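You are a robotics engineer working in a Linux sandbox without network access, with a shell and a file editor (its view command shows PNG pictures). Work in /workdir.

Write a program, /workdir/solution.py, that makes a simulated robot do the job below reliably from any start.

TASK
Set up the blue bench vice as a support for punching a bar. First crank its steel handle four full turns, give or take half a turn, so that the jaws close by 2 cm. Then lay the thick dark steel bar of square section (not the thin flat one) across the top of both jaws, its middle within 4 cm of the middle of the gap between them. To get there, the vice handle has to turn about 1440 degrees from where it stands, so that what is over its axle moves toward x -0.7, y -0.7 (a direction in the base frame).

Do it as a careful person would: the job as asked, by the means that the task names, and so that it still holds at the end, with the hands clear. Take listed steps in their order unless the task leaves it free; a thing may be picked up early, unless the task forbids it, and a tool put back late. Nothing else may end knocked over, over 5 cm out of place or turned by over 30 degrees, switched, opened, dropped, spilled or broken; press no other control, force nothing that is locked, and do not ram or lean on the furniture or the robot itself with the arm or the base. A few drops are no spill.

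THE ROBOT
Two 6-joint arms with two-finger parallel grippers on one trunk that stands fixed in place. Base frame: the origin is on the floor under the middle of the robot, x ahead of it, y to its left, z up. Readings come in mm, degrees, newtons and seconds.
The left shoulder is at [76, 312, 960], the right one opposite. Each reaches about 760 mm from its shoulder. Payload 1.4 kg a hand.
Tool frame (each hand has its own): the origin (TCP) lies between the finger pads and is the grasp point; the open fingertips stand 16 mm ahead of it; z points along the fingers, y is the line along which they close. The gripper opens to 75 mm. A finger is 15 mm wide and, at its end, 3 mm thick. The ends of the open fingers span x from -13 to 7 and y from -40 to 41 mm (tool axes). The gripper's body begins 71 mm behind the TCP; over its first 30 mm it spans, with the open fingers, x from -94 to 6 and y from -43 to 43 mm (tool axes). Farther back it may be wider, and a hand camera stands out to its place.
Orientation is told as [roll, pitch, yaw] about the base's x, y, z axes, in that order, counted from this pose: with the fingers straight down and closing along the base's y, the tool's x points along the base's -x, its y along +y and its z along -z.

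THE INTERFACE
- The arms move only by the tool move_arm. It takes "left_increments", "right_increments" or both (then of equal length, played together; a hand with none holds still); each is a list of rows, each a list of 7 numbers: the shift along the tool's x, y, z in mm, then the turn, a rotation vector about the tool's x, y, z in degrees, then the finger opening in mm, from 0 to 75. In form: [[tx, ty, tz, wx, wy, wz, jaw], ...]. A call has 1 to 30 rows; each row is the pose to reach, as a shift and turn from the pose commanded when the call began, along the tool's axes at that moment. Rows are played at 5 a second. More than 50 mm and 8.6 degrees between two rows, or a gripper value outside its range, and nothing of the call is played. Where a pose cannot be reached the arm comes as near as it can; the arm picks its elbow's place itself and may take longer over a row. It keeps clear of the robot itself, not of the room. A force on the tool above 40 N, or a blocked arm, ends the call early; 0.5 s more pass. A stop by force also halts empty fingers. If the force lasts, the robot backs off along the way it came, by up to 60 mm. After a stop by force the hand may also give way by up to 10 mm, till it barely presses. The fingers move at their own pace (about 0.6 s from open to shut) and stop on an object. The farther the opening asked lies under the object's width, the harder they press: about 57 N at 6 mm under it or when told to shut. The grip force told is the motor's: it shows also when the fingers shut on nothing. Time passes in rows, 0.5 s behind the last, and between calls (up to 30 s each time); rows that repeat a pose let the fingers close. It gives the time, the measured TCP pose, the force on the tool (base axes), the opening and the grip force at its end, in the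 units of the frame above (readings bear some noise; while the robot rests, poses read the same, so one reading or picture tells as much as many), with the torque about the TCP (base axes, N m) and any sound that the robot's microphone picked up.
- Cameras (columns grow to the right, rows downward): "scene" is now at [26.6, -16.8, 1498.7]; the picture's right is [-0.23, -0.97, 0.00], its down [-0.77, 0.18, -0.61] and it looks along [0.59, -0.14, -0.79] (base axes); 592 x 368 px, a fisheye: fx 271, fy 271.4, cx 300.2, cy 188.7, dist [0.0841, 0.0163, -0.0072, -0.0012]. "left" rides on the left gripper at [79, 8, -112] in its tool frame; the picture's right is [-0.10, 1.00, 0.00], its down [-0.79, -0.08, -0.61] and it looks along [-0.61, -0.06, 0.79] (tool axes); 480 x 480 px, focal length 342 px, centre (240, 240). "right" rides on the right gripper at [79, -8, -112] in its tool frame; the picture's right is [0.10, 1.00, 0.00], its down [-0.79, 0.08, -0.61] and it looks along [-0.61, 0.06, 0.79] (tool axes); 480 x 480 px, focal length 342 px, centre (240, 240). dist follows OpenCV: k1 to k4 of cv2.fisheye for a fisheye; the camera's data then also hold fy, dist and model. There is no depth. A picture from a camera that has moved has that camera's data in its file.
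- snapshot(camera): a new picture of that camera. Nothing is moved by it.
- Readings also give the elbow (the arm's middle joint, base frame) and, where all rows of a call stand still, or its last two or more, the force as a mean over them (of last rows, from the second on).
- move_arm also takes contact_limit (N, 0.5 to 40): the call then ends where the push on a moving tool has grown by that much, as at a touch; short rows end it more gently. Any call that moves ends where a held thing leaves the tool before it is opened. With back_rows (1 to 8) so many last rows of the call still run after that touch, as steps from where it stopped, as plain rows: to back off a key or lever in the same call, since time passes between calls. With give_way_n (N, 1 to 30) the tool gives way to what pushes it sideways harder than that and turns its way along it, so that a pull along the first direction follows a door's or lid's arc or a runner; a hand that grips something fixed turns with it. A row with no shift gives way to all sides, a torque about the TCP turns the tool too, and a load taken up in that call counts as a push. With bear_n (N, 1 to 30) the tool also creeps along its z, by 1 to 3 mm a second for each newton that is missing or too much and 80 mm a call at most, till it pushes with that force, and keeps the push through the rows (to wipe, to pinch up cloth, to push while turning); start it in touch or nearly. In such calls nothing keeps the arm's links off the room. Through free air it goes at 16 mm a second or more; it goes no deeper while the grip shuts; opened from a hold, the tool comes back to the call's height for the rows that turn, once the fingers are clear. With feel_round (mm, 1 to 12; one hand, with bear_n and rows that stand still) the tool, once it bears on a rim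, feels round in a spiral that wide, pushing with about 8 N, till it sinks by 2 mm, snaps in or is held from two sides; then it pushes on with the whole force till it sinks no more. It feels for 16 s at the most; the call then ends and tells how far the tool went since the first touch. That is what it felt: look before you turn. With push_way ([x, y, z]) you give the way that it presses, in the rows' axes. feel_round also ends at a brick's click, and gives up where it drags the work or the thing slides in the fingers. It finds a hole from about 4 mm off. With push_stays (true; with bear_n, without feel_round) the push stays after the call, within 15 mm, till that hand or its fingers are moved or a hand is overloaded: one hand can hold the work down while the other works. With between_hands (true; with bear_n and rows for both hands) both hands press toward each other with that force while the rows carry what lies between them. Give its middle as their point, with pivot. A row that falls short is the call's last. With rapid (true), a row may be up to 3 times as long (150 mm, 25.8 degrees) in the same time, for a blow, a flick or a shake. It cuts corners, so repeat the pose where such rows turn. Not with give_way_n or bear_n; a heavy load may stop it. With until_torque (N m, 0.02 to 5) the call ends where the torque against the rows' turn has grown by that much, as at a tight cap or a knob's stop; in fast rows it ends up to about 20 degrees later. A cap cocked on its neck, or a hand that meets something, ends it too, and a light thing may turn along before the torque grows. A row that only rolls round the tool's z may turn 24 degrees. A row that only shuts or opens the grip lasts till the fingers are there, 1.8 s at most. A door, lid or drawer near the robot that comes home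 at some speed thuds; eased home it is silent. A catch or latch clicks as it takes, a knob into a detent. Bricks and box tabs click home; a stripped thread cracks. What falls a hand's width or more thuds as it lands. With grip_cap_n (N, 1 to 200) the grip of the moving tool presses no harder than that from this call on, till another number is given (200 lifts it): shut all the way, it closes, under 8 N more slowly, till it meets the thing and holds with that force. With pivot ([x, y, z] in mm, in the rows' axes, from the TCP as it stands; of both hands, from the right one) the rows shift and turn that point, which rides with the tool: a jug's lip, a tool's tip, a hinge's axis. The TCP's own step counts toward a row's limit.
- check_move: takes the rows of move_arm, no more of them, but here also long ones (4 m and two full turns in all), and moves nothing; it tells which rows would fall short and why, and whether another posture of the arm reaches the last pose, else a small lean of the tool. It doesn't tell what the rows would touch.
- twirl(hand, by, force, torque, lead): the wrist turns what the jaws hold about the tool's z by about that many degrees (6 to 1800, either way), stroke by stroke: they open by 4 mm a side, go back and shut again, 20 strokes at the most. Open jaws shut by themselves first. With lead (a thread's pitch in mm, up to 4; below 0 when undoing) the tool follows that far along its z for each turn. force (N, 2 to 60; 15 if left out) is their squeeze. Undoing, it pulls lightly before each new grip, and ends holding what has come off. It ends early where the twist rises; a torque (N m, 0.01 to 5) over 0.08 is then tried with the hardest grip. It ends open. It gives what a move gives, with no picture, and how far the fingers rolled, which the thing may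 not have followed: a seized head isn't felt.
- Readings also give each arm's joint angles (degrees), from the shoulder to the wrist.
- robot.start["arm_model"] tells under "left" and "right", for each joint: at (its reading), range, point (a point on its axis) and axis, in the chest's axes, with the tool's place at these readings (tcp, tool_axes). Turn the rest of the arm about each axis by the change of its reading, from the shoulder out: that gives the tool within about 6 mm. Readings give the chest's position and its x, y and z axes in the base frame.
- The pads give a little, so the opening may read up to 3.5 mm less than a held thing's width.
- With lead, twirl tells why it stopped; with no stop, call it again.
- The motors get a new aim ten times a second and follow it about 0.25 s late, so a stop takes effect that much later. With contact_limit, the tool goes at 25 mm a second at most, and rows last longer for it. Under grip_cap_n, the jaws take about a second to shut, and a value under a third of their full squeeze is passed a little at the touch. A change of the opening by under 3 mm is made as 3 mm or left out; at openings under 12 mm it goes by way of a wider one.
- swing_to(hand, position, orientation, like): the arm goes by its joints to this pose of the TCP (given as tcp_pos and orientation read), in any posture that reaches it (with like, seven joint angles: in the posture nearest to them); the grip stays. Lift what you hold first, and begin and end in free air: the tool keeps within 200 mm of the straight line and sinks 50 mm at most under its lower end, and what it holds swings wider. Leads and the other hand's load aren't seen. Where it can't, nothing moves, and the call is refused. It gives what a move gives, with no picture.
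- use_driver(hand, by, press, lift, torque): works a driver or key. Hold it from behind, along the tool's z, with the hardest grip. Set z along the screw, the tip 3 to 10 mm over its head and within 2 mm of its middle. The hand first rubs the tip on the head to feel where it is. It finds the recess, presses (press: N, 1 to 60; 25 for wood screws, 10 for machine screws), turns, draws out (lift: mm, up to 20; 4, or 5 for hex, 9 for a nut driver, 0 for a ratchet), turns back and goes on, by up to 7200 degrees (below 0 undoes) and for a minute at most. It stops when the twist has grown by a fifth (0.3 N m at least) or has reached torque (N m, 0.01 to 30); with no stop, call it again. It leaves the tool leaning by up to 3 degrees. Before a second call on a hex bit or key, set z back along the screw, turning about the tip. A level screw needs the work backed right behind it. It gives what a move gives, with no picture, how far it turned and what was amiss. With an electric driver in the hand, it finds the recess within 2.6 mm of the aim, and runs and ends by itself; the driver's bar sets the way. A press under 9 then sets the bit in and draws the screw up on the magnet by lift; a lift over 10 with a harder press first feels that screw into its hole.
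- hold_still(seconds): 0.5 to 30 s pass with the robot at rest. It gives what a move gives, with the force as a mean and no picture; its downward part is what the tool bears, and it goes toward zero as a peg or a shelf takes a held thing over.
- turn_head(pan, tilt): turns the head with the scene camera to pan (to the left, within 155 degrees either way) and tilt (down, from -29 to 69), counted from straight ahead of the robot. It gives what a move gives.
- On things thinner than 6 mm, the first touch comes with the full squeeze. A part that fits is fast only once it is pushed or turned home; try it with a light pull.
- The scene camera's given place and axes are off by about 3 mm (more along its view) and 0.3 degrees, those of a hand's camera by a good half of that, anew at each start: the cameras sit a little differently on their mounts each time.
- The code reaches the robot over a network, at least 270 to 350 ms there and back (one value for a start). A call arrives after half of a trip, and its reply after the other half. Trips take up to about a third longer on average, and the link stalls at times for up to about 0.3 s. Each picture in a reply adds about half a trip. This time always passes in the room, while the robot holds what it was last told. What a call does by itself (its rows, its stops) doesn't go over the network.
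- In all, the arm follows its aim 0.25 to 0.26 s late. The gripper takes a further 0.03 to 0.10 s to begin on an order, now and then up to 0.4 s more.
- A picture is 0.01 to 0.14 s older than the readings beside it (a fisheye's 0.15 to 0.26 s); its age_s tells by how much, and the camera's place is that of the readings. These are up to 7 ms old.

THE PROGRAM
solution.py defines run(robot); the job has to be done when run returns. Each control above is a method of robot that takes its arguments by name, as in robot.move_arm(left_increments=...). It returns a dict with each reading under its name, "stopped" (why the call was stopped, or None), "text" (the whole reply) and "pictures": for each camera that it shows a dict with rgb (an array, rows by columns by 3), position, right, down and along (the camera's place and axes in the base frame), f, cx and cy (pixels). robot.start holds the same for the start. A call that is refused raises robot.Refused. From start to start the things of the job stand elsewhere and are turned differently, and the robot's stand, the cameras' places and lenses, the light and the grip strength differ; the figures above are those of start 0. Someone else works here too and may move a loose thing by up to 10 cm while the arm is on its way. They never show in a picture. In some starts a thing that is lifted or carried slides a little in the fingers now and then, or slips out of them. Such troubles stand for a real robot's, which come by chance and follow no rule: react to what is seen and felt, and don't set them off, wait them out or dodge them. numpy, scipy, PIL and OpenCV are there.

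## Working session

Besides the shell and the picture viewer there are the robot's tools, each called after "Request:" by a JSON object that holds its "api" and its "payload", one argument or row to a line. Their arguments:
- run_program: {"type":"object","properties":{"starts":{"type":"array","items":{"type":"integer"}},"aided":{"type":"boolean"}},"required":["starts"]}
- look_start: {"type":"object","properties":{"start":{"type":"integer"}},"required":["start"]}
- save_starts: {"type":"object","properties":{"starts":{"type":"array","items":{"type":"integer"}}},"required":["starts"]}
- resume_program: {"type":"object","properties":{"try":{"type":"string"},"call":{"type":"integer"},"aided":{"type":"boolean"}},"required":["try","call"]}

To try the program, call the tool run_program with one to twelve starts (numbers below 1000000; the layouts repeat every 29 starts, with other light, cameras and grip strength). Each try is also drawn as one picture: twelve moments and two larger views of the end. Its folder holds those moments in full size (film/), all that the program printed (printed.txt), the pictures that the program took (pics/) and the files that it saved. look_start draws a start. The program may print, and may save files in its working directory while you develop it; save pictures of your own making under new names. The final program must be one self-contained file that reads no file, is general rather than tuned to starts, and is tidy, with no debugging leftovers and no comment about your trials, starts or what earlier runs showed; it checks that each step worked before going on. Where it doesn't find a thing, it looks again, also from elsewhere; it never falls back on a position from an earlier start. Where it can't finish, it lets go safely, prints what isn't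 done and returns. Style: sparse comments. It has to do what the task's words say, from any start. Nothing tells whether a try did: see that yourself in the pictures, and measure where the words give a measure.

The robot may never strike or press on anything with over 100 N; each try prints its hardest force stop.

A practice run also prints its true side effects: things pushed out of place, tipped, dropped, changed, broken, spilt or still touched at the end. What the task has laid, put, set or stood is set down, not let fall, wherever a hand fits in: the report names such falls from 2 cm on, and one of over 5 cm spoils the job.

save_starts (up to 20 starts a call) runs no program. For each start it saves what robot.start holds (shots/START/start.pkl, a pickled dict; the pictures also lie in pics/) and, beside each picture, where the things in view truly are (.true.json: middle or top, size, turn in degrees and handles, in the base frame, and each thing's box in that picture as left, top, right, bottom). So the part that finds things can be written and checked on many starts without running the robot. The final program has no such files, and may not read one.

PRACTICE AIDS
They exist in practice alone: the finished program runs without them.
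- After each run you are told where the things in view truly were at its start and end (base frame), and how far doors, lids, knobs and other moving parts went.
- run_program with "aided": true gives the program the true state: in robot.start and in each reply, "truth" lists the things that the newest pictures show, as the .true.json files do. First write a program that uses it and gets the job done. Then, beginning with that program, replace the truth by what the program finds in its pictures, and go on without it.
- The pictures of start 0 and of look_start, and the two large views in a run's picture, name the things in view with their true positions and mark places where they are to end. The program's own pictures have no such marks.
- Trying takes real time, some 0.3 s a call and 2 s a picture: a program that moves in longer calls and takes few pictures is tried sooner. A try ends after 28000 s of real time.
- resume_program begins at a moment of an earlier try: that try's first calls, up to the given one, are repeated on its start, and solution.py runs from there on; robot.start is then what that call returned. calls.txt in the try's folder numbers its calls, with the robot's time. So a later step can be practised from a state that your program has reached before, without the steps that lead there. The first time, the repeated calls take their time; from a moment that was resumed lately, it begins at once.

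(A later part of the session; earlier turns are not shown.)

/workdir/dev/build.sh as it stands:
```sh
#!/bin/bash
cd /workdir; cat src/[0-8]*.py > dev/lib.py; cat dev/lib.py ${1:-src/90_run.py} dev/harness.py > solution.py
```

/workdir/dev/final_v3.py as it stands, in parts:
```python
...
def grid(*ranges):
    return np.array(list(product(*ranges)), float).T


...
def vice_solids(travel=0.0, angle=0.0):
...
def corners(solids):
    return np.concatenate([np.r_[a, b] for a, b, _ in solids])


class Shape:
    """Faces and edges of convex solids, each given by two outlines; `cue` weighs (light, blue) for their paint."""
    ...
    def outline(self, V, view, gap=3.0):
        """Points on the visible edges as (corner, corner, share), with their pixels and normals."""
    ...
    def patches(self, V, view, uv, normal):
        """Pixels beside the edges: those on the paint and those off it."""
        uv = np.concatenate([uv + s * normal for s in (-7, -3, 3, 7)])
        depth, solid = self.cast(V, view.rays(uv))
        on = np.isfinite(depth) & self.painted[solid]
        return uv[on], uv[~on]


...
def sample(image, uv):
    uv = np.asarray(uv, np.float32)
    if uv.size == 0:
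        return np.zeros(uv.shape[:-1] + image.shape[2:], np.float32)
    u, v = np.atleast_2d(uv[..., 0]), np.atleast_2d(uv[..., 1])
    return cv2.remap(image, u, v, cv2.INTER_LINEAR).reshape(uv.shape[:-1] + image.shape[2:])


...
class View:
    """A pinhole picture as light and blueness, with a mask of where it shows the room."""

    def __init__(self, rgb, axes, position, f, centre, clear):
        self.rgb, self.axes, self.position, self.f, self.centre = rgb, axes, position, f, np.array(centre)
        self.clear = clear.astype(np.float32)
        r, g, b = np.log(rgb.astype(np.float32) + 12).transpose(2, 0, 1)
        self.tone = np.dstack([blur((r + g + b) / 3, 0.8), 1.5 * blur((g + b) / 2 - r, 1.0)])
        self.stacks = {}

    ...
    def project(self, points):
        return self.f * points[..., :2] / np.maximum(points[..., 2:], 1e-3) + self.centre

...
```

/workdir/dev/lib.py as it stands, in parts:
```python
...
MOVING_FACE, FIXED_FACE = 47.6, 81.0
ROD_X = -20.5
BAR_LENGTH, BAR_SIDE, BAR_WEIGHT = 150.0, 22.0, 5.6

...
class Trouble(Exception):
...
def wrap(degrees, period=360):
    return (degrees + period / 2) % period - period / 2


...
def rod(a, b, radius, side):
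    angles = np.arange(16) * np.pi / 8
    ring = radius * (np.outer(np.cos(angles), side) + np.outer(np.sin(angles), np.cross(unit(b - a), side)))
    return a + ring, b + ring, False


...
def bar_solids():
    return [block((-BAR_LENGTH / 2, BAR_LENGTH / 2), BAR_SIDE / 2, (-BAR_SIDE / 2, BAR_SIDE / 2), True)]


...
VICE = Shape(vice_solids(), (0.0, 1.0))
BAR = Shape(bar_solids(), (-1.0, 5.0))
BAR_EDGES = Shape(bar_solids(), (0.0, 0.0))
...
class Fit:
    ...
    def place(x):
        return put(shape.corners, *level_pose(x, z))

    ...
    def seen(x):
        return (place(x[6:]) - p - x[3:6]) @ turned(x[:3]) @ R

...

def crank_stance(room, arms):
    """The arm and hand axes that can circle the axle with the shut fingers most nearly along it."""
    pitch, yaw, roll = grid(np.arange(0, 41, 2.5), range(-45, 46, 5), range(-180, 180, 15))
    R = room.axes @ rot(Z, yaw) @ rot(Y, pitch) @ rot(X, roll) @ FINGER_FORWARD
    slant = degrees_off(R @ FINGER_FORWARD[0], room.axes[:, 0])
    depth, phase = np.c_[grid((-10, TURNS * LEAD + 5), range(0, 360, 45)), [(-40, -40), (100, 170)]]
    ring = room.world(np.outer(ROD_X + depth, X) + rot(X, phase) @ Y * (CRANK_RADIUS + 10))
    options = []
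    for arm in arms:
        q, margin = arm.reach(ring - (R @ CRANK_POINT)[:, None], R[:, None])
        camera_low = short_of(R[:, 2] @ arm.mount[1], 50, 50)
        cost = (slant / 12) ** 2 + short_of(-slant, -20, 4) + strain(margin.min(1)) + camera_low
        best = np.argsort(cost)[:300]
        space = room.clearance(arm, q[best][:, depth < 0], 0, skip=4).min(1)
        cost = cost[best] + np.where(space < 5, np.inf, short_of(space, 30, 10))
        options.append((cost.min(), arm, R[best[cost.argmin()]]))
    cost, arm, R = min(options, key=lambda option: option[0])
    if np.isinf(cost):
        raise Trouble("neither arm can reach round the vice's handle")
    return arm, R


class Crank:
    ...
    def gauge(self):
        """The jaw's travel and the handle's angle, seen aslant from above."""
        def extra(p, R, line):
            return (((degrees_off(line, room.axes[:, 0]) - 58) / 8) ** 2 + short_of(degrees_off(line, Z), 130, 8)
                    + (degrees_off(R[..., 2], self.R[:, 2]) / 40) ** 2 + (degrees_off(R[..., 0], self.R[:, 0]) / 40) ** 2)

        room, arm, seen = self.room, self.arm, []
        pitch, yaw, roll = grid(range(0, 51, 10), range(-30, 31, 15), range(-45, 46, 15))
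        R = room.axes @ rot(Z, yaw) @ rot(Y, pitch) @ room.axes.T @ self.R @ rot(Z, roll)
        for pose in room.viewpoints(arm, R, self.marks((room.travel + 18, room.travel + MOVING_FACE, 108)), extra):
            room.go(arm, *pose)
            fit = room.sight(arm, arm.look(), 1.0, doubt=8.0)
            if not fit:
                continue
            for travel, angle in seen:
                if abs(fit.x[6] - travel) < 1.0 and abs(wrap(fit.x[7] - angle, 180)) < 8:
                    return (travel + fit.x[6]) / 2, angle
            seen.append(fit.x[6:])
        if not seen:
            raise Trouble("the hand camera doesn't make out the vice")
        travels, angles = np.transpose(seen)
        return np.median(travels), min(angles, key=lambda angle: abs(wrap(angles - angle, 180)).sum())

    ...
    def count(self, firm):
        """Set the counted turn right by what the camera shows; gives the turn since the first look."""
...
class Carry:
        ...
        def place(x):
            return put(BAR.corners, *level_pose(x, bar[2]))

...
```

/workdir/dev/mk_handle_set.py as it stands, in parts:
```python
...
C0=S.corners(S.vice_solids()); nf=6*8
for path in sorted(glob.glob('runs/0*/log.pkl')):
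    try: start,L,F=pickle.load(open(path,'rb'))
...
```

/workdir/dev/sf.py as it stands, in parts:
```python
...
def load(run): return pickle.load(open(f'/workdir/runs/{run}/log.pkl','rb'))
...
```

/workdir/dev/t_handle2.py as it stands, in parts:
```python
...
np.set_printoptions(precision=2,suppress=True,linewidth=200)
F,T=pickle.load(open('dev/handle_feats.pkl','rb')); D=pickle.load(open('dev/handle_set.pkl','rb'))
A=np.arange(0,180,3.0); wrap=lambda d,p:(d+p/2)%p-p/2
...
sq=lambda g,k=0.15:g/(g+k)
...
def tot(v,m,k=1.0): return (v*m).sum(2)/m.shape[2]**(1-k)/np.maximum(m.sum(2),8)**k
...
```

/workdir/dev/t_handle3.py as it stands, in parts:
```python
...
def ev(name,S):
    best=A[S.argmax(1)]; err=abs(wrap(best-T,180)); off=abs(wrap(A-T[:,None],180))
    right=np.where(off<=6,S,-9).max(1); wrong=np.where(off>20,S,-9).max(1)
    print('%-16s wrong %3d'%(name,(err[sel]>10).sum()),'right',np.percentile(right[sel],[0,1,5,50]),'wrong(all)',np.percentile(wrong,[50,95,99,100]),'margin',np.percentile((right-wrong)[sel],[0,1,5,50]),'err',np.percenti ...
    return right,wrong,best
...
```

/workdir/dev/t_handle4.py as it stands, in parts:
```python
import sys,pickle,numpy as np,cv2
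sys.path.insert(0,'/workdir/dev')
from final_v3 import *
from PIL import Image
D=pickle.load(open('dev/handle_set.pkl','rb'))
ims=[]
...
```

Request:
{"api": "run_program", "payload": {
  "starts": [3030,3043,3029,3032,72,68,85,10],
  "aided": true
}}

```text
start 3030: the program ran to its end; ended at 241 s after 89 calls; force stops 0; side effects: none; picture: runs/025_start3030/film.png
truly, at the start (base frame, mm): vice handle middle [510.0, -217.0, 810.0], turned to -0.0 degrees (shut 0.0, open 2448.0); square steel bar middle [232.0, -390.0, 771.0], turned -74.0 degrees; vice jaw middle [510.0, -303.0, 825.0], slid to -0.0 (shut 0.0, open 34.0)
truly, at the end (base frame, mm): vice handle middle [510.0, -219.0, 810.0], turned to 160.8 degrees (shut 0.0, open 2448.0); square steel bar middle [232.0, -390.0, 771.0], turned -74.0 degrees; vice jaw middle [510.0, -305.0, 825.0], slid to 2.2 (shut 0.0, open 34.0); open tin of paste wax middle [700.0, -400.0, 769.0], turned -90.0 degrees; spanner middle [580.0, -560.0, 764.0], turned -15.0 degrees
truly, parts that move: vice handle turns from 0 (shut) to 2448 (open) degrees: -0 at the start, -0 to 160.8 on the way, 160.8 at the end; vice jaw slides from 0 (shut) to 34 (open) mm: -0 at the start, -0 to 2.2 on the way, 2.2 at the end

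start 3043: the program ran to its end; ended at 258 s after 90 calls; force stops 0; side effects: none; picture: runs/025_start3043/film.png
truly, at the start (base frame, mm): vice handle middle [317.0, 510.0, 810.0], turned to -0.0 degrees (shut 0.0, open 2448.0); square steel bar middle [490.0, 241.0, 771.0], turned -180.0 degrees; vice jaw middle [403.0, 510.0, 825.0], slid to -0.0 (shut 0.0, open 34.0)
truly, at the end (base frame, mm): vice handle middle [319.0, 510.0, 810.0], turned to 168.9 degrees (shut 0.0, open 2448.0); square steel bar middle [490.0, 241.0, 771.0], turned -180.0 degrees; vice jaw middle [405.0, 510.0, 825.0], slid to 2.3 (shut 0.0, open 34.0); open tin of paste wax middle [500.0, 700.0, 769.0], turned 0.0 degrees
truly, parts that move: vice handle turns from 0 (shut) to 2448 (open) degrees: -0 at the start, -0 to 168.9 on the way, 168.9 at the end; vice jaw slides from 0 (shut) to 34 (open) mm: -0 at the start, -0 to 2.3 on the way, 2.3 at the end

start 3029: the program ran to its end; ended at 247 s after 84 calls; force stops 0; side effects: none; picture: runs/025_start3029/film.png
truly, at the start (base frame, mm): vice handle middle [550.0, 172.0, 810.0], turned to -0.0 degrees (shut 0.0, open 2448.0); square steel bar middle [453.0, -282.0, 771.0], turned 0.0 degrees; vice jaw middle [610.0, 111.0, 825.0], slid to -0.0 (shut 0.0, open 34.0); work gloves middle [375.0, 729.0, 973.0], turned 35.0 degrees; top tool cabinet drawer middle [219.0, 784.0, 872.0], slid to 0.0 (shut 0.0, open 375.0); second tool cabinet drawer middle [219.0, 784.0, 779.0], slid to 0.0 (shut 0.0, open 375.0)
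truly, at the end (base frame, mm): vice handle middle [551.0, 170.0, 810.0], turned to 166.1 degrees (shut 0.0, open 2448.0); square steel bar middle [453.0, -282.0, 771.0], turned 0.0 degrees; vice jaw middle [612.0, 109.0, 825.0], slid to 2.3 (shut 0.0, open 34.0); open tin of paste wax middle [813.0, 177.0, 769.0], turned -45.0 degrees; foam waxing pad middle [884.0, 262.0, 776.0]; spanner middle [841.0, -21.0, 764.0], turned 30.0 degrees
truly, parts that move: vice handle turns from 0 (shut) to 2448 (open) degrees: -0 at the start, -0 to 166.1 on the way, 166.1 at the end; vice jaw slides from 0 (shut) to 34 (open) mm: -0 at the start, -0 to 2.3 on the way, 2.3 at the end; top tool cabinet drawer slides from 0 (shut) to 375 (open) mm: 0 at the start, 0 to 0 on the way, 0 at the end; second tool cabinet drawer slides from 0 (shut) to 375 (open) mm: 0 at the start, 0 to 0 on the way, 0 at the end

start 3032: the program ran to its end; ended at 241 s after 85 calls; force stops 0; side effects: none; picture: runs/025_start3032/film.png
truly, at the start (base frame, mm): vice handle middle [585.0, 137.0, 810.0], turned to -0.0 degrees (shut 0.0, open 2448.0); square steel bar middle [588.0, -160.0, 771.0], turned -15.0 degrees; vice jaw middle [646.0, 76.0, 825.0], slid to -0.0 (shut 0.0, open 34.0)
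truly, at the end (base frame, mm): vice handle middle [586.0, 135.0, 810.0], turned to 163.2 degrees (shut 0.0, open 2448.0); square steel bar middle [588.0, -160.0, 771.0], turned -15.0 degrees; vice jaw middle [647.0, 74.0, 825.0], slid to 2.3 (shut 0.0, open 34.0); open tin of paste wax middle [848.0, 142.0, 769.0], turned -45.0 degrees; foam waxing pad middle [919.0, 227.0, 776.0]; spanner middle [877.0, -56.0, 764.0], turned 30.0 degrees
truly, parts that move: vice handle turns from 0 (shut) to 2448 (open) degrees: -0 at the start, -0 to 163.2 on the way, 163.2 at the end; vice jaw slides from 0 (shut) to 34 (open) mm: -0 at the start, -0 to 2.3 on the way, 2.3 at the end; top tool cabinet drawer slides from 0 (shut) to 375 (open) mm: 0 at the start, 0 to 0 on the way, 0 at the end; second tool cabinet drawer slides from 0 (shut) to 375 (open) mm: 0 at the start, 0 to 0 on the way, 0 at the end

start 72: the program ran to its end; ended at 234 s after 91 calls; force stops 0; side effects: none; picture: runs/025_start72/film.png
truly, at the start (base frame, mm): vice handle middle [510.0, -217.0, 810.0], turned to -0.0 degrees (shut 0.0, open 2448.0); square steel bar middle [232.0, -390.0, 771.0], turned -74.0 degrees; vice jaw middle [510.0, -303.0, 825.0], slid to -0.0 (shut 0.0, open 34.0)
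truly, at the end (base frame, mm): vice handle middle [510.0, -219.0, 810.0], turned to 169.7 degrees (shut 0.0, open 2448.0); square steel bar middle [232.0, -390.0, 771.0], turned -74.0 degrees; vice jaw middle [510.0, -305.0, 825.0], slid to 2.4 (shut 0.0, open 34.0); open tin of paste wax middle [700.0, -400.0, 769.0], turned -90.0 degrees; foam waxing pad middle [810.0, -390.0, 776.0]; spanner middle [580.0, -560.0, 764.0], turned -15.0 degrees
truly, parts that move: vice handle turns from 0 (shut) to 2448 (open) degrees: -0 at the start, -0 to 169.7 on the way, 169.7 at the end; vice jaw slides from 0 (shut) to 34 (open) mm: -0 at the start, -0 to 2.4 on the way, 2.4 at the end

start 68: the program ran to its end; ended at 241 s after 90 calls; force stops 0; side effects: none; picture: runs/025_start68/film.png
truly, at the start (base frame, mm): vice handle middle [510.0, -267.0, 810.0], turned to -0.0 degrees (shut 0.0, open 2448.0); square steel bar middle [297.0, -384.0, 771.0], turned 157.0 degrees; vice jaw middle [510.0, -353.0, 825.0], slid to -0.0 (shut 0.0, open 34.0); top tool cabinet drawer middle [709.0, 400.0, 872.0], slid to 0.0 (shut 0.0, open 375.0)
truly, at the end (base frame, mm): vice handle middle [510.0, -270.0, 810.0], turned to 170.3 degrees (shut 0.0, open 2448.0); square steel bar middle [297.0, -384.0, 771.0], turned 157.0 degrees; vice jaw middle [510.0, -355.0, 825.0], slid to 2.4 (shut 0.0, open 34.0); open tin of paste wax middle [700.0, -450.0, 769.0], turned -90.0 degrees; spanner middle [580.0, -610.0, 764.0], turned -15.0 degrees
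truly, parts that move: vice handle turns from 0 (shut) to 2448 (open) degrees: -0 at the start, -0 to 170.3 on the way, 170.3 at the end; vice jaw slides from 0 (shut) to 34 (open) mm: -0 at the start, -0 to 2.4 on the way, 2.4 at the end; top tool cabinet drawer slides from 0 (shut) to 375 (open) mm: 0 at the start, 0 to 0 on the way, 0 at the end

start 85: the program ran to its end; ended at 252 s after 87 calls; force stops 0; side effects: none; picture: runs/025_start85/film.png
truly, at the start (base frame, mm): vice handle middle [317.0, 510.0, 810.0], turned to -0.0 degrees (shut 0.0, open 2448.0); square steel bar middle [490.0, 241.0, 771.0], turned -180.0 degrees; vice jaw middle [403.0, 510.0, 825.0], slid to -0.0 (shut 0.0, open 34.0); open tin of paste wax middle [500.0, 700.0, 769.0], turned 0.0 degrees
truly, at the end (base frame, mm): vice handle middle [319.0, 510.0, 810.0], turned to 155.3 degrees (shut 0.0, open 2448.0); square steel bar middle [490.0, 241.0, 771.0], turned -180.0 degrees; vice jaw middle [405.0, 510.0, 825.0], slid to 2.2 (shut 0.0, open 34.0); open tin of paste wax middle [500.0, 700.0, 769.0], turned 0.0 degrees
truly, parts that move: vice handle turns from 0 (shut) to 2448 (open) degrees: -0 at the start, -0 to 155.3 on the way, 155.3 at the end; vice jaw slides from 0 (shut) to 34 (open) mm: -0 at the start, -0 to 2.2 on the way, 2.2 at the end

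start 10: the program ran to its end; ended at 235 s after 87 calls; force stops 0; side effects: none; picture: runs/025_start10/film.png
truly, at the start (base frame, mm): vice handle middle [510.0, -267.0, 810.0], turned to -0.0 degrees (shut 0.0, open 2448.0); square steel bar middle [297.0, -384.0, 771.0], turned 157.0 degrees; vice jaw middle [510.0, -353.0, 825.0], slid to -0.0 (shut 0.0, open 34.0); top tool cabinet drawer middle [709.0, 400.0, 872.0], slid to 0.0 (shut 0.0, open 375.0)
truly, at the end (base frame, mm): vice handle middle [510.0, -270.0, 810.0], turned to 174.0 degrees (shut 0.0, open 2448.0); vice jaw middle [510.0, -355.0, 825.0], slid to 2.4 (shut 0.0, open 34.0); open tin of paste wax middle [700.0, -450.0, 769.0], turned -90.0 degrees; foam waxing pad middle [810.0, -440.0, 776.0]; spanner middle [580.0, -610.0, 764.0], turned -15.0 degrees
truly, parts that move: vice handle turns from 0 (shut) to 2448 (open) degrees: -0 at the start, -0 to 174 on the way, 174 at the end; vice jaw slides from 0 (shut) to 34 (open) mm: -0 at the start, -0 to 2.4 on the way, 2.4 at the end; top tool cabinet drawer slides from 0 (shut) to 375 (open) mm: 0 at the start, 0 to 0 on the way, 0 at the end
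```

```bash
cd /workdir && sed -i "s/for path in sorted(glob.glob('runs\/0\*\/log.pkl')):/for path in sorted(glob.glob('runs\/0[12]*\/log.pkl')):/" dev/mk_handle_set.py && python dev/mk_handle_set.py && python dev/t_handle.py && python dev/t_handle3.py
```

```text
601 21 [0.38067953 0.67482973 1.13874758]
0.04600364871715244
truth spread [349  15  32   0  24  10  12  20   8  33   9  96]
vis [ 83   1   5   7  14 141  31  38  58 230]
c3               wrong   3 right [-0.02  0.03  0.08  0.25] wrong(all) [0.02 0.09 0.11 0.15] margin [-0.02  0.02  0.07  0.22] err [ 0.5  3.  88.1]
c3+.25bm         wrong   6 right [-0.06 -0.02  0.05  0.34] wrong(all) [0.   0.03 0.06 0.19] margin [-0.05  0.02  0.09  0.35] err [ 0.5  3.  88.1]
c3+.5bm          wrong  12 right [-0.11 -0.06  0.01  0.43] wrong(all) [-0.02  0.02  0.06  0.22] margin [-0.08 -0.02  0.06  0.45] err [ 0.5  3.  85.1]
c3+.25b          wrong   6 right [-0.03  0.03  0.09  0.37] wrong(all) [0.02 0.08 0.17 0.23] margin [-0.04  0.02  0.09  0.34] err [ 0.5  3.  77.2]
c3+.25bm+.15l    wrong  11 right [-0.09 -0.05  0.03  0.42] wrong(all) [0.   0.05 0.08 0.21] margin [-0.04 -0.02  0.08  0.42] err [ 0.5  3.  72.8]
c3+.3bm+.3l      wrong  20 right [-0.13 -0.1  -0.01  0.52] wrong(all) [0.01 0.08 0.11 0.24] margin [-0.15 -0.06  0.07  0.5 ] err [ 0.5  3.  49.4]
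c3+.3l           wrong  15 right [-0.06 -0.04  0.05  0.42] wrong(all) [0.03 0.1  0.13 0.2 ] margin [-0.08 -0.02  0.07  0.39] err [ 0.5  3.  72.8]
c3               wrong   3 right [-0.02  0.04  0.1   0.3 ] wrong(all) [0.03 0.1  0.12 0.21] margin [-0.02  0.03  0.09  0.27] err [ 0.5  3.  88.1]
c3+.25bm         wrong   7 right [-0.07 -0.02  0.06  0.41] wrong(all) [0.   0.04 0.07 0.26] margin [-0.06  0.01  0.1   0.42] err [ 0.4  3.  88.1]
c3+.5bm          wrong  12 right [-0.13 -0.08  0.01  0.52] wrong(all) [-0.02  0.03  0.06  0.31] margin [-0.09 -0.02  0.07  0.55] err [ 0.4  3.  85.1]
c3+.25b          wrong   5 right [-0.03  0.04  0.11  0.44] wrong(all) [0.03 0.09 0.17 0.33] margin [-0.05  0.03  0.1   0.4 ] err [ 0.5  3.  77.2]
c3+.25bm+.15l    wrong  13 right [-0.1  -0.06  0.03  0.52] wrong(all) [0.   0.07 0.11 0.3 ] margin [-0.04 -0.02  0.09  0.5 ] err [ 0.4  3.  77.2]
c3+.3bm+.3l      wrong  22 right [-0.15 -0.13 -0.02  0.64] wrong(all) [0.02 0.11 0.15 0.35] margin [-0.18 -0.07  0.08  0.6 ] err [ 0.4  3.1 68.2]
c3+.3l           wrong  15 right [-0.07 -0.05  0.06  0.51] wrong(all) [0.04 0.14 0.17 0.29] margin [-0.11 -0.03  0.09  0.45] err [ 0.5  3.  72.8]
c3               wrong   7 right [-0.07 -0.02  0.06  0.41] wrong(all) [0.   0.04 0.07 0.26] margin [-0.06  0.01  0.1   0.42] err [ 0.4  3.  88.1]
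502 runs/025_start3032/log.pkl 68 0.74 136.9 42.0 -0.07 -0.02
482 runs/025_start3030/log.pkl 78 0.57 130.6 18.0 0.0 0.02
431 runs/025_start10/log.pkl 59 0.5 107.2 30.0 -0.06 -0.05
504 runs/025_start3032/log.pkl 72 0.71 136.9 45.0 -0.03 -0.02
364 runs/018_start85/log.pkl 59 0.52 499.4 138.0 0.01 0.01
479 runs/025_start3030/log.pkl 72 0.64 130.6 117.0 -0.03 -0.04
498 runs/025_start3032/log.pkl 52 0.55 109.0 108.0 -0.02 -0.04
586 runs/025_start85/log.pkl 38 0.71 70.4 57.0 -0.06 -0.09
251 runs/014_start72/log.pkl 98 0.5 1448.8 6.0 0.45 0.26
556 runs/025_start72/log.pkl 8 0.93 -0.0 0.0 0.62 0.09
246 runs/014_start72/log.pkl 8 0.9 -0.0 0.0 0.63 0.09
103 runs/011_start39/log.pkl 6 0.86 -0.0 3.0 0.57 0.08
396 runs/022_start72/log.pkl 8 0.93 -0.0 3.0 0.62 0.08
40 runs/010_start43/log.pkl 71 0.57 1458.8 18.0 0.49 0.08
208 runs/013_start72/log.pkl 8 0.9 -0.0 0.0 0.64 0.07
511 runs/025_start3043/log.pkl 10 0.67 -0.0 0.0 0.36 0.07
```

```bash
cd /workdir && cat > dev/t_handle5.py <<'E'
import sys,pickle,numpy as np,cv2,time
sys.path.insert(0,'/workdir/dev')
from final_v3 import *
D=pickle.load(open('dev/handle_set.pkl','rb'))
A=np.arange(0,180,3.0)
H=Shape([(a,b,1<=k<=3) for k,(a,b,_) in enumerate(vice_solids())],(0,1))
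def feats(o):
    view=View(o['rgb'],o['axes'],o['position'],o['f'],o['centre'],o['clear'])
    local=lambda q:q@o['R'].T+o['t']
    hubuv=view.project(local(grid(np.arange(-30,-3,3)+o['travel'],(-6,0,6),(-6,0,6)).T))
    hub=sample(view.tone,hubuv[sample(view.clear,hubuv)>.99])
    out=[]
    for a in A:
        V=local(corners(vice_solids(o['travel'],a)))
        (i,j,t),uv,normal=H.outline(V,view,2.0)
        own=(i>=32)&(i<128); uv,normal=uv[own],normal[own]
        along=normal[:,::-1]*[1,-1]
        if len(uv)==0: out.append(None); continue
        ok=sample(view.clear,uv)>.99
        sl=np.array([[np.linalg.norm(sample(view.tone,uv+k*normal+d)-sample(view.tone,uv+k*normal-d),axis=1) for d in (normal,along)] for k in (-1,0,1)])
        on,off=(p[sample(view.clear,p)>.99] for p in H.patches(V,view,uv,normal))
        out.append((ok,sl.astype(np.float32),sample(view.tone,on),sample(view.tone,off)))
    return hub,out
t=time.time(); Fs=[feats(o) for o in D]; print((time.time()-t)/len(D))
pickle.dump(Fs,open('dev/handle_feats2.pkl','wb'))
E
python dev/t_handle5.py
cat > dev/t_handle6.py <<'E'
exec(open('dev/t_handle3.py').read().split("for k in (0,0.5):")[0])
G=pickle.load(open('dev/handle_feats2.pkl','rb'))
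def each(fn):
    return np.array([[0 if e is None or e[0].sum()<4 or len(e[2])<2 or len(e[3])<2 else fn(np.median(hub,0) if len(hub) else np.array([5,0.]),*e) for e in out] for hub,out in G])
base=tot(c3,m,0.5); ev('c3',base)
E={}
for k in (0.05,0.15):
    E[k]=each(lambda hub,ok,sl,on,off:(sq(sl[1,0],k)-sq(sl[1,1],k))[ok].sum()/np.sqrt(len(ok)*ok.sum())); ev('outline %.2f'%k,E[k])
Em=each(lambda hub,ok,sl,on,off:(sq(sl[:,0].max(0))-sq(sl[:,1].max(0)))[ok].sum()/np.sqrt(len(ok)*ok.sum())); ev('outline max',Em)
C={}
for w in (0.04,0.07,0.12):
    like=lambda hub,t:np.exp(-0.5*((t[:,1]-hub[1])/w)**2)
    C[w]=each(lambda hub,ok,sl,on,off:(like(hub,on).mean()-like(hub,off).mean())*np.sqrt(ok.mean())); ev('colour %.2f'%w,C[w])
Lg=each(lambda hub,ok,sl,on,off:np.tanh(on[:,0].mean()-off[:,0].mean())*np.sqrt(ok.mean())); ev('light',Lg)
for w in C:
    for g in (0.3,0.6):
        ev('Em+%.1fC%.2f'%(g,w),Em+g*C[w]); ev('c3+%.1fC%.2f'%(g,w),base+g*C[w])
pickle.dump((E,Em,C,Lg,base),open('dev/handle_scores.pkl','wb'))
E
python dev/t_handle6.py
```

```text
0.49088550006088455
truth spread [349  15  32   0  24  10  12  20   8  33   9  96]
vis [ 83   1   5   7  14 141  31  38  58 230]
c3               wrong   3 right [-0.02  0.04  0.1   0.3 ] wrong(all) [0.03 0.1  0.12 0.21] margin [-0.02  0.03  0.09  0.27] err [ 0.5  3.  88.1]
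outline 0.05     wrong   0 right [0.15 0.18 0.21 0.29] wrong(all) [0.09 0.14 0.18 0.19] margin [0.06 0.08 0.11 0.19] err [0.5 3.  4.5]
outline 0.15     wrong   0 right [0.13 0.2  0.22 0.32] wrong(all) [0.09 0.14 0.15 0.17] margin [0.07 0.11 0.13 0.23] err [0.3 1.9 3.3]
outline max      wrong   0 right [0.16 0.19 0.21 0.29] wrong(all) [0.11 0.16 0.2  0.21] margin [0.04 0.08 0.1  0.18] err [0.7 3.  6.2]
colour 0.04      wrong  56 right [0.   0.06 0.15 0.4 ] wrong(all) [0.1  0.43 0.53 0.6 ] margin [-0.35 -0.25 -0.07  0.29] err [ 0.8 63.  82.8]
colour 0.07      wrong  13 right [0.08 0.17 0.29 0.56] wrong(all) [0.08 0.39 0.49 0.54] margin [-0.16 -0.06  0.09  0.48] err [ 0.6  3.  79.2]
colour 0.12      wrong   0 right [0.25 0.32 0.46 0.67] wrong(all) [0.07 0.33 0.42 0.46] margin [0.03 0.16 0.28 0.57] err [0.5 3.  6.3]
light            wrong  13 right [-0.04  0.13  0.33  0.61] wrong(all) [0.14 0.44 0.56 0.63] margin [-0.24 -0.08  0.09  0.45] err [ 0.6  4.2 83.4]
Em+0.3C0.04      wrong   0 right [0.21 0.25 0.27 0.42] wrong(all) [0.09 0.17 0.25 0.31] margin [0.1  0.14 0.16 0.31] err [0.6 3.  6. ]
c3+0.3C0.04      wrong   0 right [0.08 0.13 0.18 0.43] wrong(all) [0.03 0.14 0.2  0.29] margin [0.05 0.09 0.14 0.38] err [0.5 3.  7.6]
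Em+0.6C0.04      wrong   0 right [0.23 0.27 0.31 0.54] wrong(all) [0.11 0.24 0.35 0.46] margin [0.07 0.09 0.17 0.41] err [0.5 3.  6. ]
c3+0.6C0.04      wrong   2 right [0.13 0.19 0.26 0.55] wrong(all) [0.05 0.25 0.36 0.43] margin [-0.01  0.03  0.18  0.46] err [ 0.5  3.  61.5]
Em+0.3C0.07      wrong   0 right [0.26 0.28 0.32 0.47] wrong(all) [0.09 0.17 0.28 0.31] margin [0.14 0.17 0.2  0.36] err [0.4 3.  6. ]
c3+0.3C0.07      wrong   0 right [0.12 0.17 0.22 0.47] wrong(all) [0.03 0.14 0.2  0.32] margin [0.07 0.14 0.18 0.43] err [0.5 3.  7.6]
Em+0.6C0.07      wrong   0 right [0.27 0.33 0.41 0.63] wrong(all) [0.1  0.24 0.37 0.46] margin [0.13 0.2  0.27 0.52] err [0.4 2.3 6. ]
c3+0.6C0.07      wrong   0 right [0.2  0.26 0.34 0.64] wrong(all) [0.05 0.25 0.34 0.43] margin [0.02 0.14 0.26 0.57] err [0.4 2.9 5.4]
Em+0.3C0.12      wrong   0 right [0.32 0.33 0.36 0.49] wrong(all) [0.09 0.18 0.29 0.33] margin [0.17 0.23 0.26 0.39] err [0.4 2.3 6. ]
c3+0.3C0.12      wrong   0 right [0.15 0.19 0.26 0.5 ] wrong(all) [0.03 0.13 0.18 0.33] margin [0.12 0.18 0.23 0.46] err [0.4 3.  5.4]
Em+0.6C0.12      wrong   0 right [0.39 0.44 0.5  0.69] wrong(all) [0.1  0.24 0.4  0.44] margin [0.25 0.33 0.37 0.57] err [0.3 1.8 3. ]
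c3+0.6C0.12      wrong   0 right [0.26 0.32 0.41 0.7 ] wrong(all) [0.04 0.21 0.3  0.45] margin [0.13 0.26 0.35 0.65] err [0.4 2.8 5.4]
```

```bash
cd /workdir && cat > dev/t_handle7.py <<'E'
exec(open('dev/t_handle6.py').read().split("base=tot")[0])
print('hub blue',np.percentile([np.median(h[:,1]) for h,_ in G if len(h)],[0,5,50,95,100]))
E,Em,C,Lg,base=pickle.load(open('dev/handle_scores.pkl','rb'))
ev('E+.5C hub',E[0.15]+0.5*C[0.12])
for ref,w in ((0,0.12),(0,0.16),(-0.04,0.12),(-0.04,0.16)):
    like=lambda t:np.exp(-0.5*((t[:,1]-ref)/w)**2)
    c=each(lambda hub,ok,sl,on,off:(like(on).mean()-like(off).mean())*np.sqrt(ok.mean()))
    for g in (0.3,0.5): ev('E+%.1fC %.2f %.2f'%(g,ref,w),E[0.15]+g*c)
E
python dev/t_handle7.py
```

```text
truth spread [349  15  32   0  24  10  12  20   8  33   9  96]
vis [ 83   1   5   7  14 141  31  38  58 230]
hub blue [-0.18 -0.09 -0.    0.05  0.49]
E+.5C hub        wrong   0 right [0.37 0.41 0.47 0.66] wrong(all) [0.08 0.19 0.3  0.36] margin [0.27 0.33 0.37 0.56] err [0.3 1.8 3. ]
E+0.3C 0.00 0.12 wrong   5 right [0.09 0.18 0.34 0.51] wrong(all) [0.08 0.16 0.22 0.27] margin [-0.05  0.02  0.26  0.42] err [ 0.3  1.9 75. ]
E+0.5C 0.00 0.12 wrong  11 right [-0.02  0.09  0.41  0.63] wrong(all) [0.08 0.2  0.29 0.35] margin [-0.21 -0.11  0.31  0.53] err [ 0.4  1.9 75. ]
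E+0.3C 0.00 0.16 wrong   8 right [0.08 0.15 0.36 0.51] wrong(all) [0.08 0.16 0.23 0.27] margin [-0.09 -0.02  0.26  0.42] err [ 0.3  1.9 84. ]
E+0.5C 0.00 0.16 wrong  12 right [-0.02  0.05  0.43  0.63] wrong(all) [0.09 0.2  0.3  0.35] margin [-0.27 -0.17  0.32  0.53] err [ 0.4  1.9 75. ]
E+0.3C -0.04 0.12 wrong   3 right [0.09 0.2  0.36 0.53] wrong(all) [0.08 0.15 0.24 0.28] margin [-0.03  0.05  0.28  0.44] err [ 0.3  1.8 36. ]
E+0.5C -0.04 0.12 wrong  10 right [-0.02  0.13  0.45  0.66] wrong(all) [0.08 0.2  0.31 0.36] margin [-0.18 -0.06  0.36  0.56] err [ 0.3  1.9 75. ]
E+0.3C -0.04 0.16 wrong   5 right [0.08 0.17 0.35 0.51] wrong(all) [0.08 0.16 0.24 0.27] margin [-0.05  0.01  0.27  0.43] err [ 0.3  1.9 75. ]
E+0.5C -0.04 0.16 wrong  11 right [-0.03  0.08  0.44  0.64] wrong(all) [0.08 0.2  0.31 0.35] margin [-0.21 -0.13  0.35  0.53] err [ 0.3  1.9 75. ]
```

```bash
cd /workdir && python - <<'E'
import re
def sub(path,a,b):
    s=open(path).read(); assert s.count(a)==1,(path,a,s.count(a)); open(path,'w').write(s.replace(a,b))
sub('src/10_shapes.py','''BAR = Shape(bar_solids(), (-1.0, 5.0))''','''HANDLE = Shape([(a, b, k > 0) for k, (a, b, _) in enumerate(vice_solids()[:4])], (0.0, 0.0))
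BAR = Shape(bar_solids(), (-1.0, 5.0))''')
sub('src/50_crank.py','''def crank_stance(room, arms):''','''def handle_angle(fit):
    """The angle at which a fitted vice's handle shows, by edges on its outline and the hub's colour inside it."""
    def blueness(uv):
        return sample(view.tone, uv[sample(view.clear, uv) > 0.99])[:, 1]

    def score(angle):
        V = view.local(fit.place(np.r_[fit.x[:7], angle]))[:len(HANDLE.corners)]
        (corner, _, _), uv, normal = HANDLE.outline(V, view, 2.0)
        uv, normal = uv[corner >= len(hub)], normal[corner >= len(hub)]
        clear = sample(view.clear, uv) > 0.99
        on, off = (np.exp(-0.5 * ((blueness(p) - np.median(steel)) / 0.12) ** 2)
                   for p in HANDLE.patches(V, view, uv, normal))
        if min(len(on), len(off), clear.sum()) < 8:
            return 0.0
        across, along = (np.linalg.norm(sample(view.tone, uv + step) - sample(view.tone, uv - step), axis=1)
                         for step in (normal, normal[:, ::-1] * [1, -1]))
        edges = across / (across + 0.15) - along / (along + 0.15)
        return (edges[clear].mean() + 0.5 * (on.mean() - off.mean())) * np.sqrt(clear.mean())

    view = fit.view
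    hub = view.local(fit.place(fit.x))[:2 * ROD_SIDES]
    steel = blueness(view.project((hub + hub.mean(0)) / 2))
    if len(steel) < 4:
        return None
    best, angle = max((score(angle), angle) for angle in range(0, 180, 3))
    return angle if best > 0.3 else None


def crank_stance(room, arms):''')
sub('src/10_shapes.py','''    angles = np.arange(16) * np.pi / 8
''','''    angles = np.linspace(0, 2 * np.pi, ROD_SIDES, endpoint=False)
''')
sub('src/00_head.py','''ROD_X = -20.5
''','''ROD_X, ROD_SIDES = -20.5, 16
''')
sub('src/50_crank.py','''            if not fit:
                continue
            for travel, angle in seen:
                if abs(fit.x[6] - travel) < 1.0 and abs(wrap(fit.x[7] - angle, 180)) < 8:
                    return (travel + fit.x[6]) / 2, angle
            seen.append(fit.x[6:])
        if not seen:
            raise Trouble("the hand camera doesn't make out the vice")''','''            angle = fit and handle_angle(fit)
            if angle is None:
                continue
            for travel, other in seen:
                if abs(fit.x[6] - travel) < 1.0 and abs(wrap(angle - other, 180)) < 8:
                    return (travel + fit.x[6]) / 2, angle
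            seen.append((fit.x[6], angle))
        if not seen:
            raise Trouble("the hand camera doesn't make out the vice and its handle")''')
E
grep -n 'def hand_poses' -A16 src/60_bar.py; grep -n 'def landing' -A34 src/60_bar.py; grep -n 'def send' -A16 src/40_arm.py
bash dev/build.sh; cat > dev/t_handle8.py <<'E'
import sys,pickle,numpy as np,time,types
sys.path.insert(0,'/workdir/dev')
src=open('dev/lib.py').read().replace("return angle if best > 0.3 else None","S=np.array([score(a) for a in range(0,180,3)]); return S")
M=types.ModuleType('m'); exec(src,M.__dict__)
np.set_printoptions(precision=2,suppress=True,linewidth=200)
D=pickle.load(open('dev/handle_set.pkl','rb')); F,T=pickle.load(open('dev/handle_feats.pkl','rb'))
vis=F[...,1:8,0].min(-1)[np.arange(len(T)),np.round((T%180)/3).astype(int)%60].mean(1)
A=np.arange(0,180,3); R=[]; t=time.time()
for o,v in zip(D,vis):
    view=M.View(o['rgb'],np.eye(3),np.zeros(3),o['f'],o['centre'],o['clear'])
    fit=types.SimpleNamespace(view=view,x=np.r_[np.zeros(6),o['travel'],o['angle']],place=lambda x:M.corners(M.vice_solids(*x[6:]))@o['R'].T+o['t'])
    S=M.handle_angle(fit)
    if S is None: R.append((v,np.nan,np.nan,np.nan)); continue
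    off=abs(M.wrap(A-o['truth'],180)); R.append((v,S[off<=6].max(),S[off>20].max(),off[S.argmax()]))
R=np.array(R); sel=R[:,0]>0.25
print((time.time()-t)/len(D),'no hub',np.isnan(R[sel,1]).sum(),'of',sel.sum())
print('right',np.nanpercentile(R[sel,1],[0,1,5,50]),'wrong',np.nanpercentile(R[:,2],[50,95,99,100]),'margin',np.nanpercentile(R[sel,1]-R[sel,2],[0,1,5,50]),'err',np.nanpercentile(R[sel,3],[50,95,100]))
acc=np.fmax(R[:,1],R[:,2])>0.3; print('accepted',acc.sum(),'wrong among them',(R[acc,3]>10).sum()); print(R[-7:])
E
python dev/t_handle8.py
```

```text
45:def hand_poses(room, arm, bar, hold_p, hold_R, picking, pitches=(0,)):
46-    """For each hold, the best pose of the hand on a bar lying there, and what it costs."""
47-    rolls, yaws = ((-12, 0, 12), (-20, -10, 0, 10, 20)) if picking else ((-6, 0, 6), (-12, -6, 0, 6, 12))
48-    flip, yaw, roll, pitch = grid((0, 180), yaws, rolls, pitches)
49-    B = rot(Z, bar[3] + flip + yaw) @ rot(X, roll) @ rot(Y, pitch)
50-    rise = abs(np.sin(np.radians(roll))) * (WIDE_OPEN / 2 - 6 if picking else BAR_SIDE / 2)
51-    p, R = bar[:3] + np.outer(rise, Z) + apply(B, hold_p[:, None]), B @ hold_R[:, None]
52-    q, margin = arm.reach(p, R)
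53-    margin = np.minimum(margin, arm.reach(*backed(p, R))[1] + 3)
54-    cost = strain(margin) + short_of(margin, 28, 8)
55-    cost += (yaw / (12 if picking else 7)) ** 2 + (roll / (7 if picking else 4)) ** 2 + (pitch / 3) ** 2
56-    cost = room.cramp(arm, q, cost, 24, jaw=WIDE_OPEN, skip=2 if arm.held is None else 7)
57-    best = np.arange(len(p)), cost.argmin(1)
58-    return p[best], R[best], cost[best]
59-
60-
61-def plan_move(room, arms, bar, whim):
236:    def landing(self, spots, held):
237-        """The hand's pose that lays the bar, sitting so in the fingers, on the best of the spots."""
238-        hold_p, hold_R = inverse_pose(*held)
239-        options = []
240-        for spot, extra in spots:
241-            p, R, cost = hand_poses(self.room, self.arm, spot, hold_p[None], hold_R[None], False, range(-12, 13, 3))
242-            options.append((cost[0] + extra, p[0], R[0]))
243-        cost, p, R = min(options, key=lambda option: option[0])
244-        if np.isinf(cost):
245-            raise Trouble("the bar can't be laid flat as it sits in the hand")
246-        return p, R
247-
248-    def lay(self, spots):
249-        """Set the bar down on the best of the spots and let go."""
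250-        room, arm, z = self.room, self.arm, spots[0][0][2]
251-        p, R = self.landing(spots, arm.held)
252-        room.go(arm, p + 45 * Z, R)
253-        self.check_hold()
254-        p, R = self.landing(spots, arm.held)
255-        if not arm.settle(p + 24 * Z, R, 10):
256-            raise Trouble("the bar didn't get over its place")
257-        if not self.lower(p, R, 22 if z == BAR_ON_JAWS else 60):
258-            arm.follow([(p + 40 * Z, R)], 8)
259-            raise Trouble("nothing bears the bar where it should lie")
260-        middle, along = put(arm.held[0], *arm.pose), arm.pose[1] @ arm.held[1] @ X
261-        room.bar = np.r_[middle[:2], z, heading(along)]
262-        self.let_go()
263-
264-    def lower(self, p, R, deepest):
265-        """Lower the hand to this pose and on below it; tells whether something then bears the bar."""
266-        arm = self.arm
267-        arm.follow([(p, R)], 4)
268-        arm.load = -1.0
269-        for depth in range(0, deepest + 40, 12):
270-            height = arm.pose[0][2]
53:    def send(self, aims):
54-        """Play commanded poses; tells whether the arm got through them without being stopped."""
55-        for first in range(0, len(aims), 30):
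56-            part, (p0, R0) = [self.kin.nearest(*aim) for aim in aims[first:first + 30]], self.aim
57-            rows = [np.r_[R0.T @ (p - p0), rotvec(R0.T @ R), self.jaw].tolist() for p, R in part]
58-            reply = self.robot.move_arm(**{self.side + "_increments": rows})
59-            self.note(reply)
60-            self.aim = part[-1]
61-            if reply["stopped"] or "out of reach" in reply["text"]:
62-                self.aim = self.command(self.p, self.R)
63-                return not reply["stopped"]
64-        return True
65-
66-    def follow(self, poses, step=25.0):
67-        aims = [self.aim]
68-        for pose in poses:
69-            aims += between(aims[-1], self.command(*self.as_read(*pose)), step)
0.17500342585538564 no hub 0 of 521
right [0.22 0.34 0.46 0.65] wrong [0.08 0.19 0.3  0.36] margin [0.13 0.21 0.36 0.56] err [0.3 1.8 3.3]
accepted 517 wrong among them 0
[[0.95 0.79 0.21 0.  ]
 [0.48 0.54 0.06 0.  ]
 [0.48 0.58 0.06 0.  ]
 [0.55 0.65 0.08 0.  ]
 [0.67 0.65 0.05 0.  ]
 [0.76 0.62 0.05 0.8 ]
 [0.93 0.68 0.16 0.8 ]]
```

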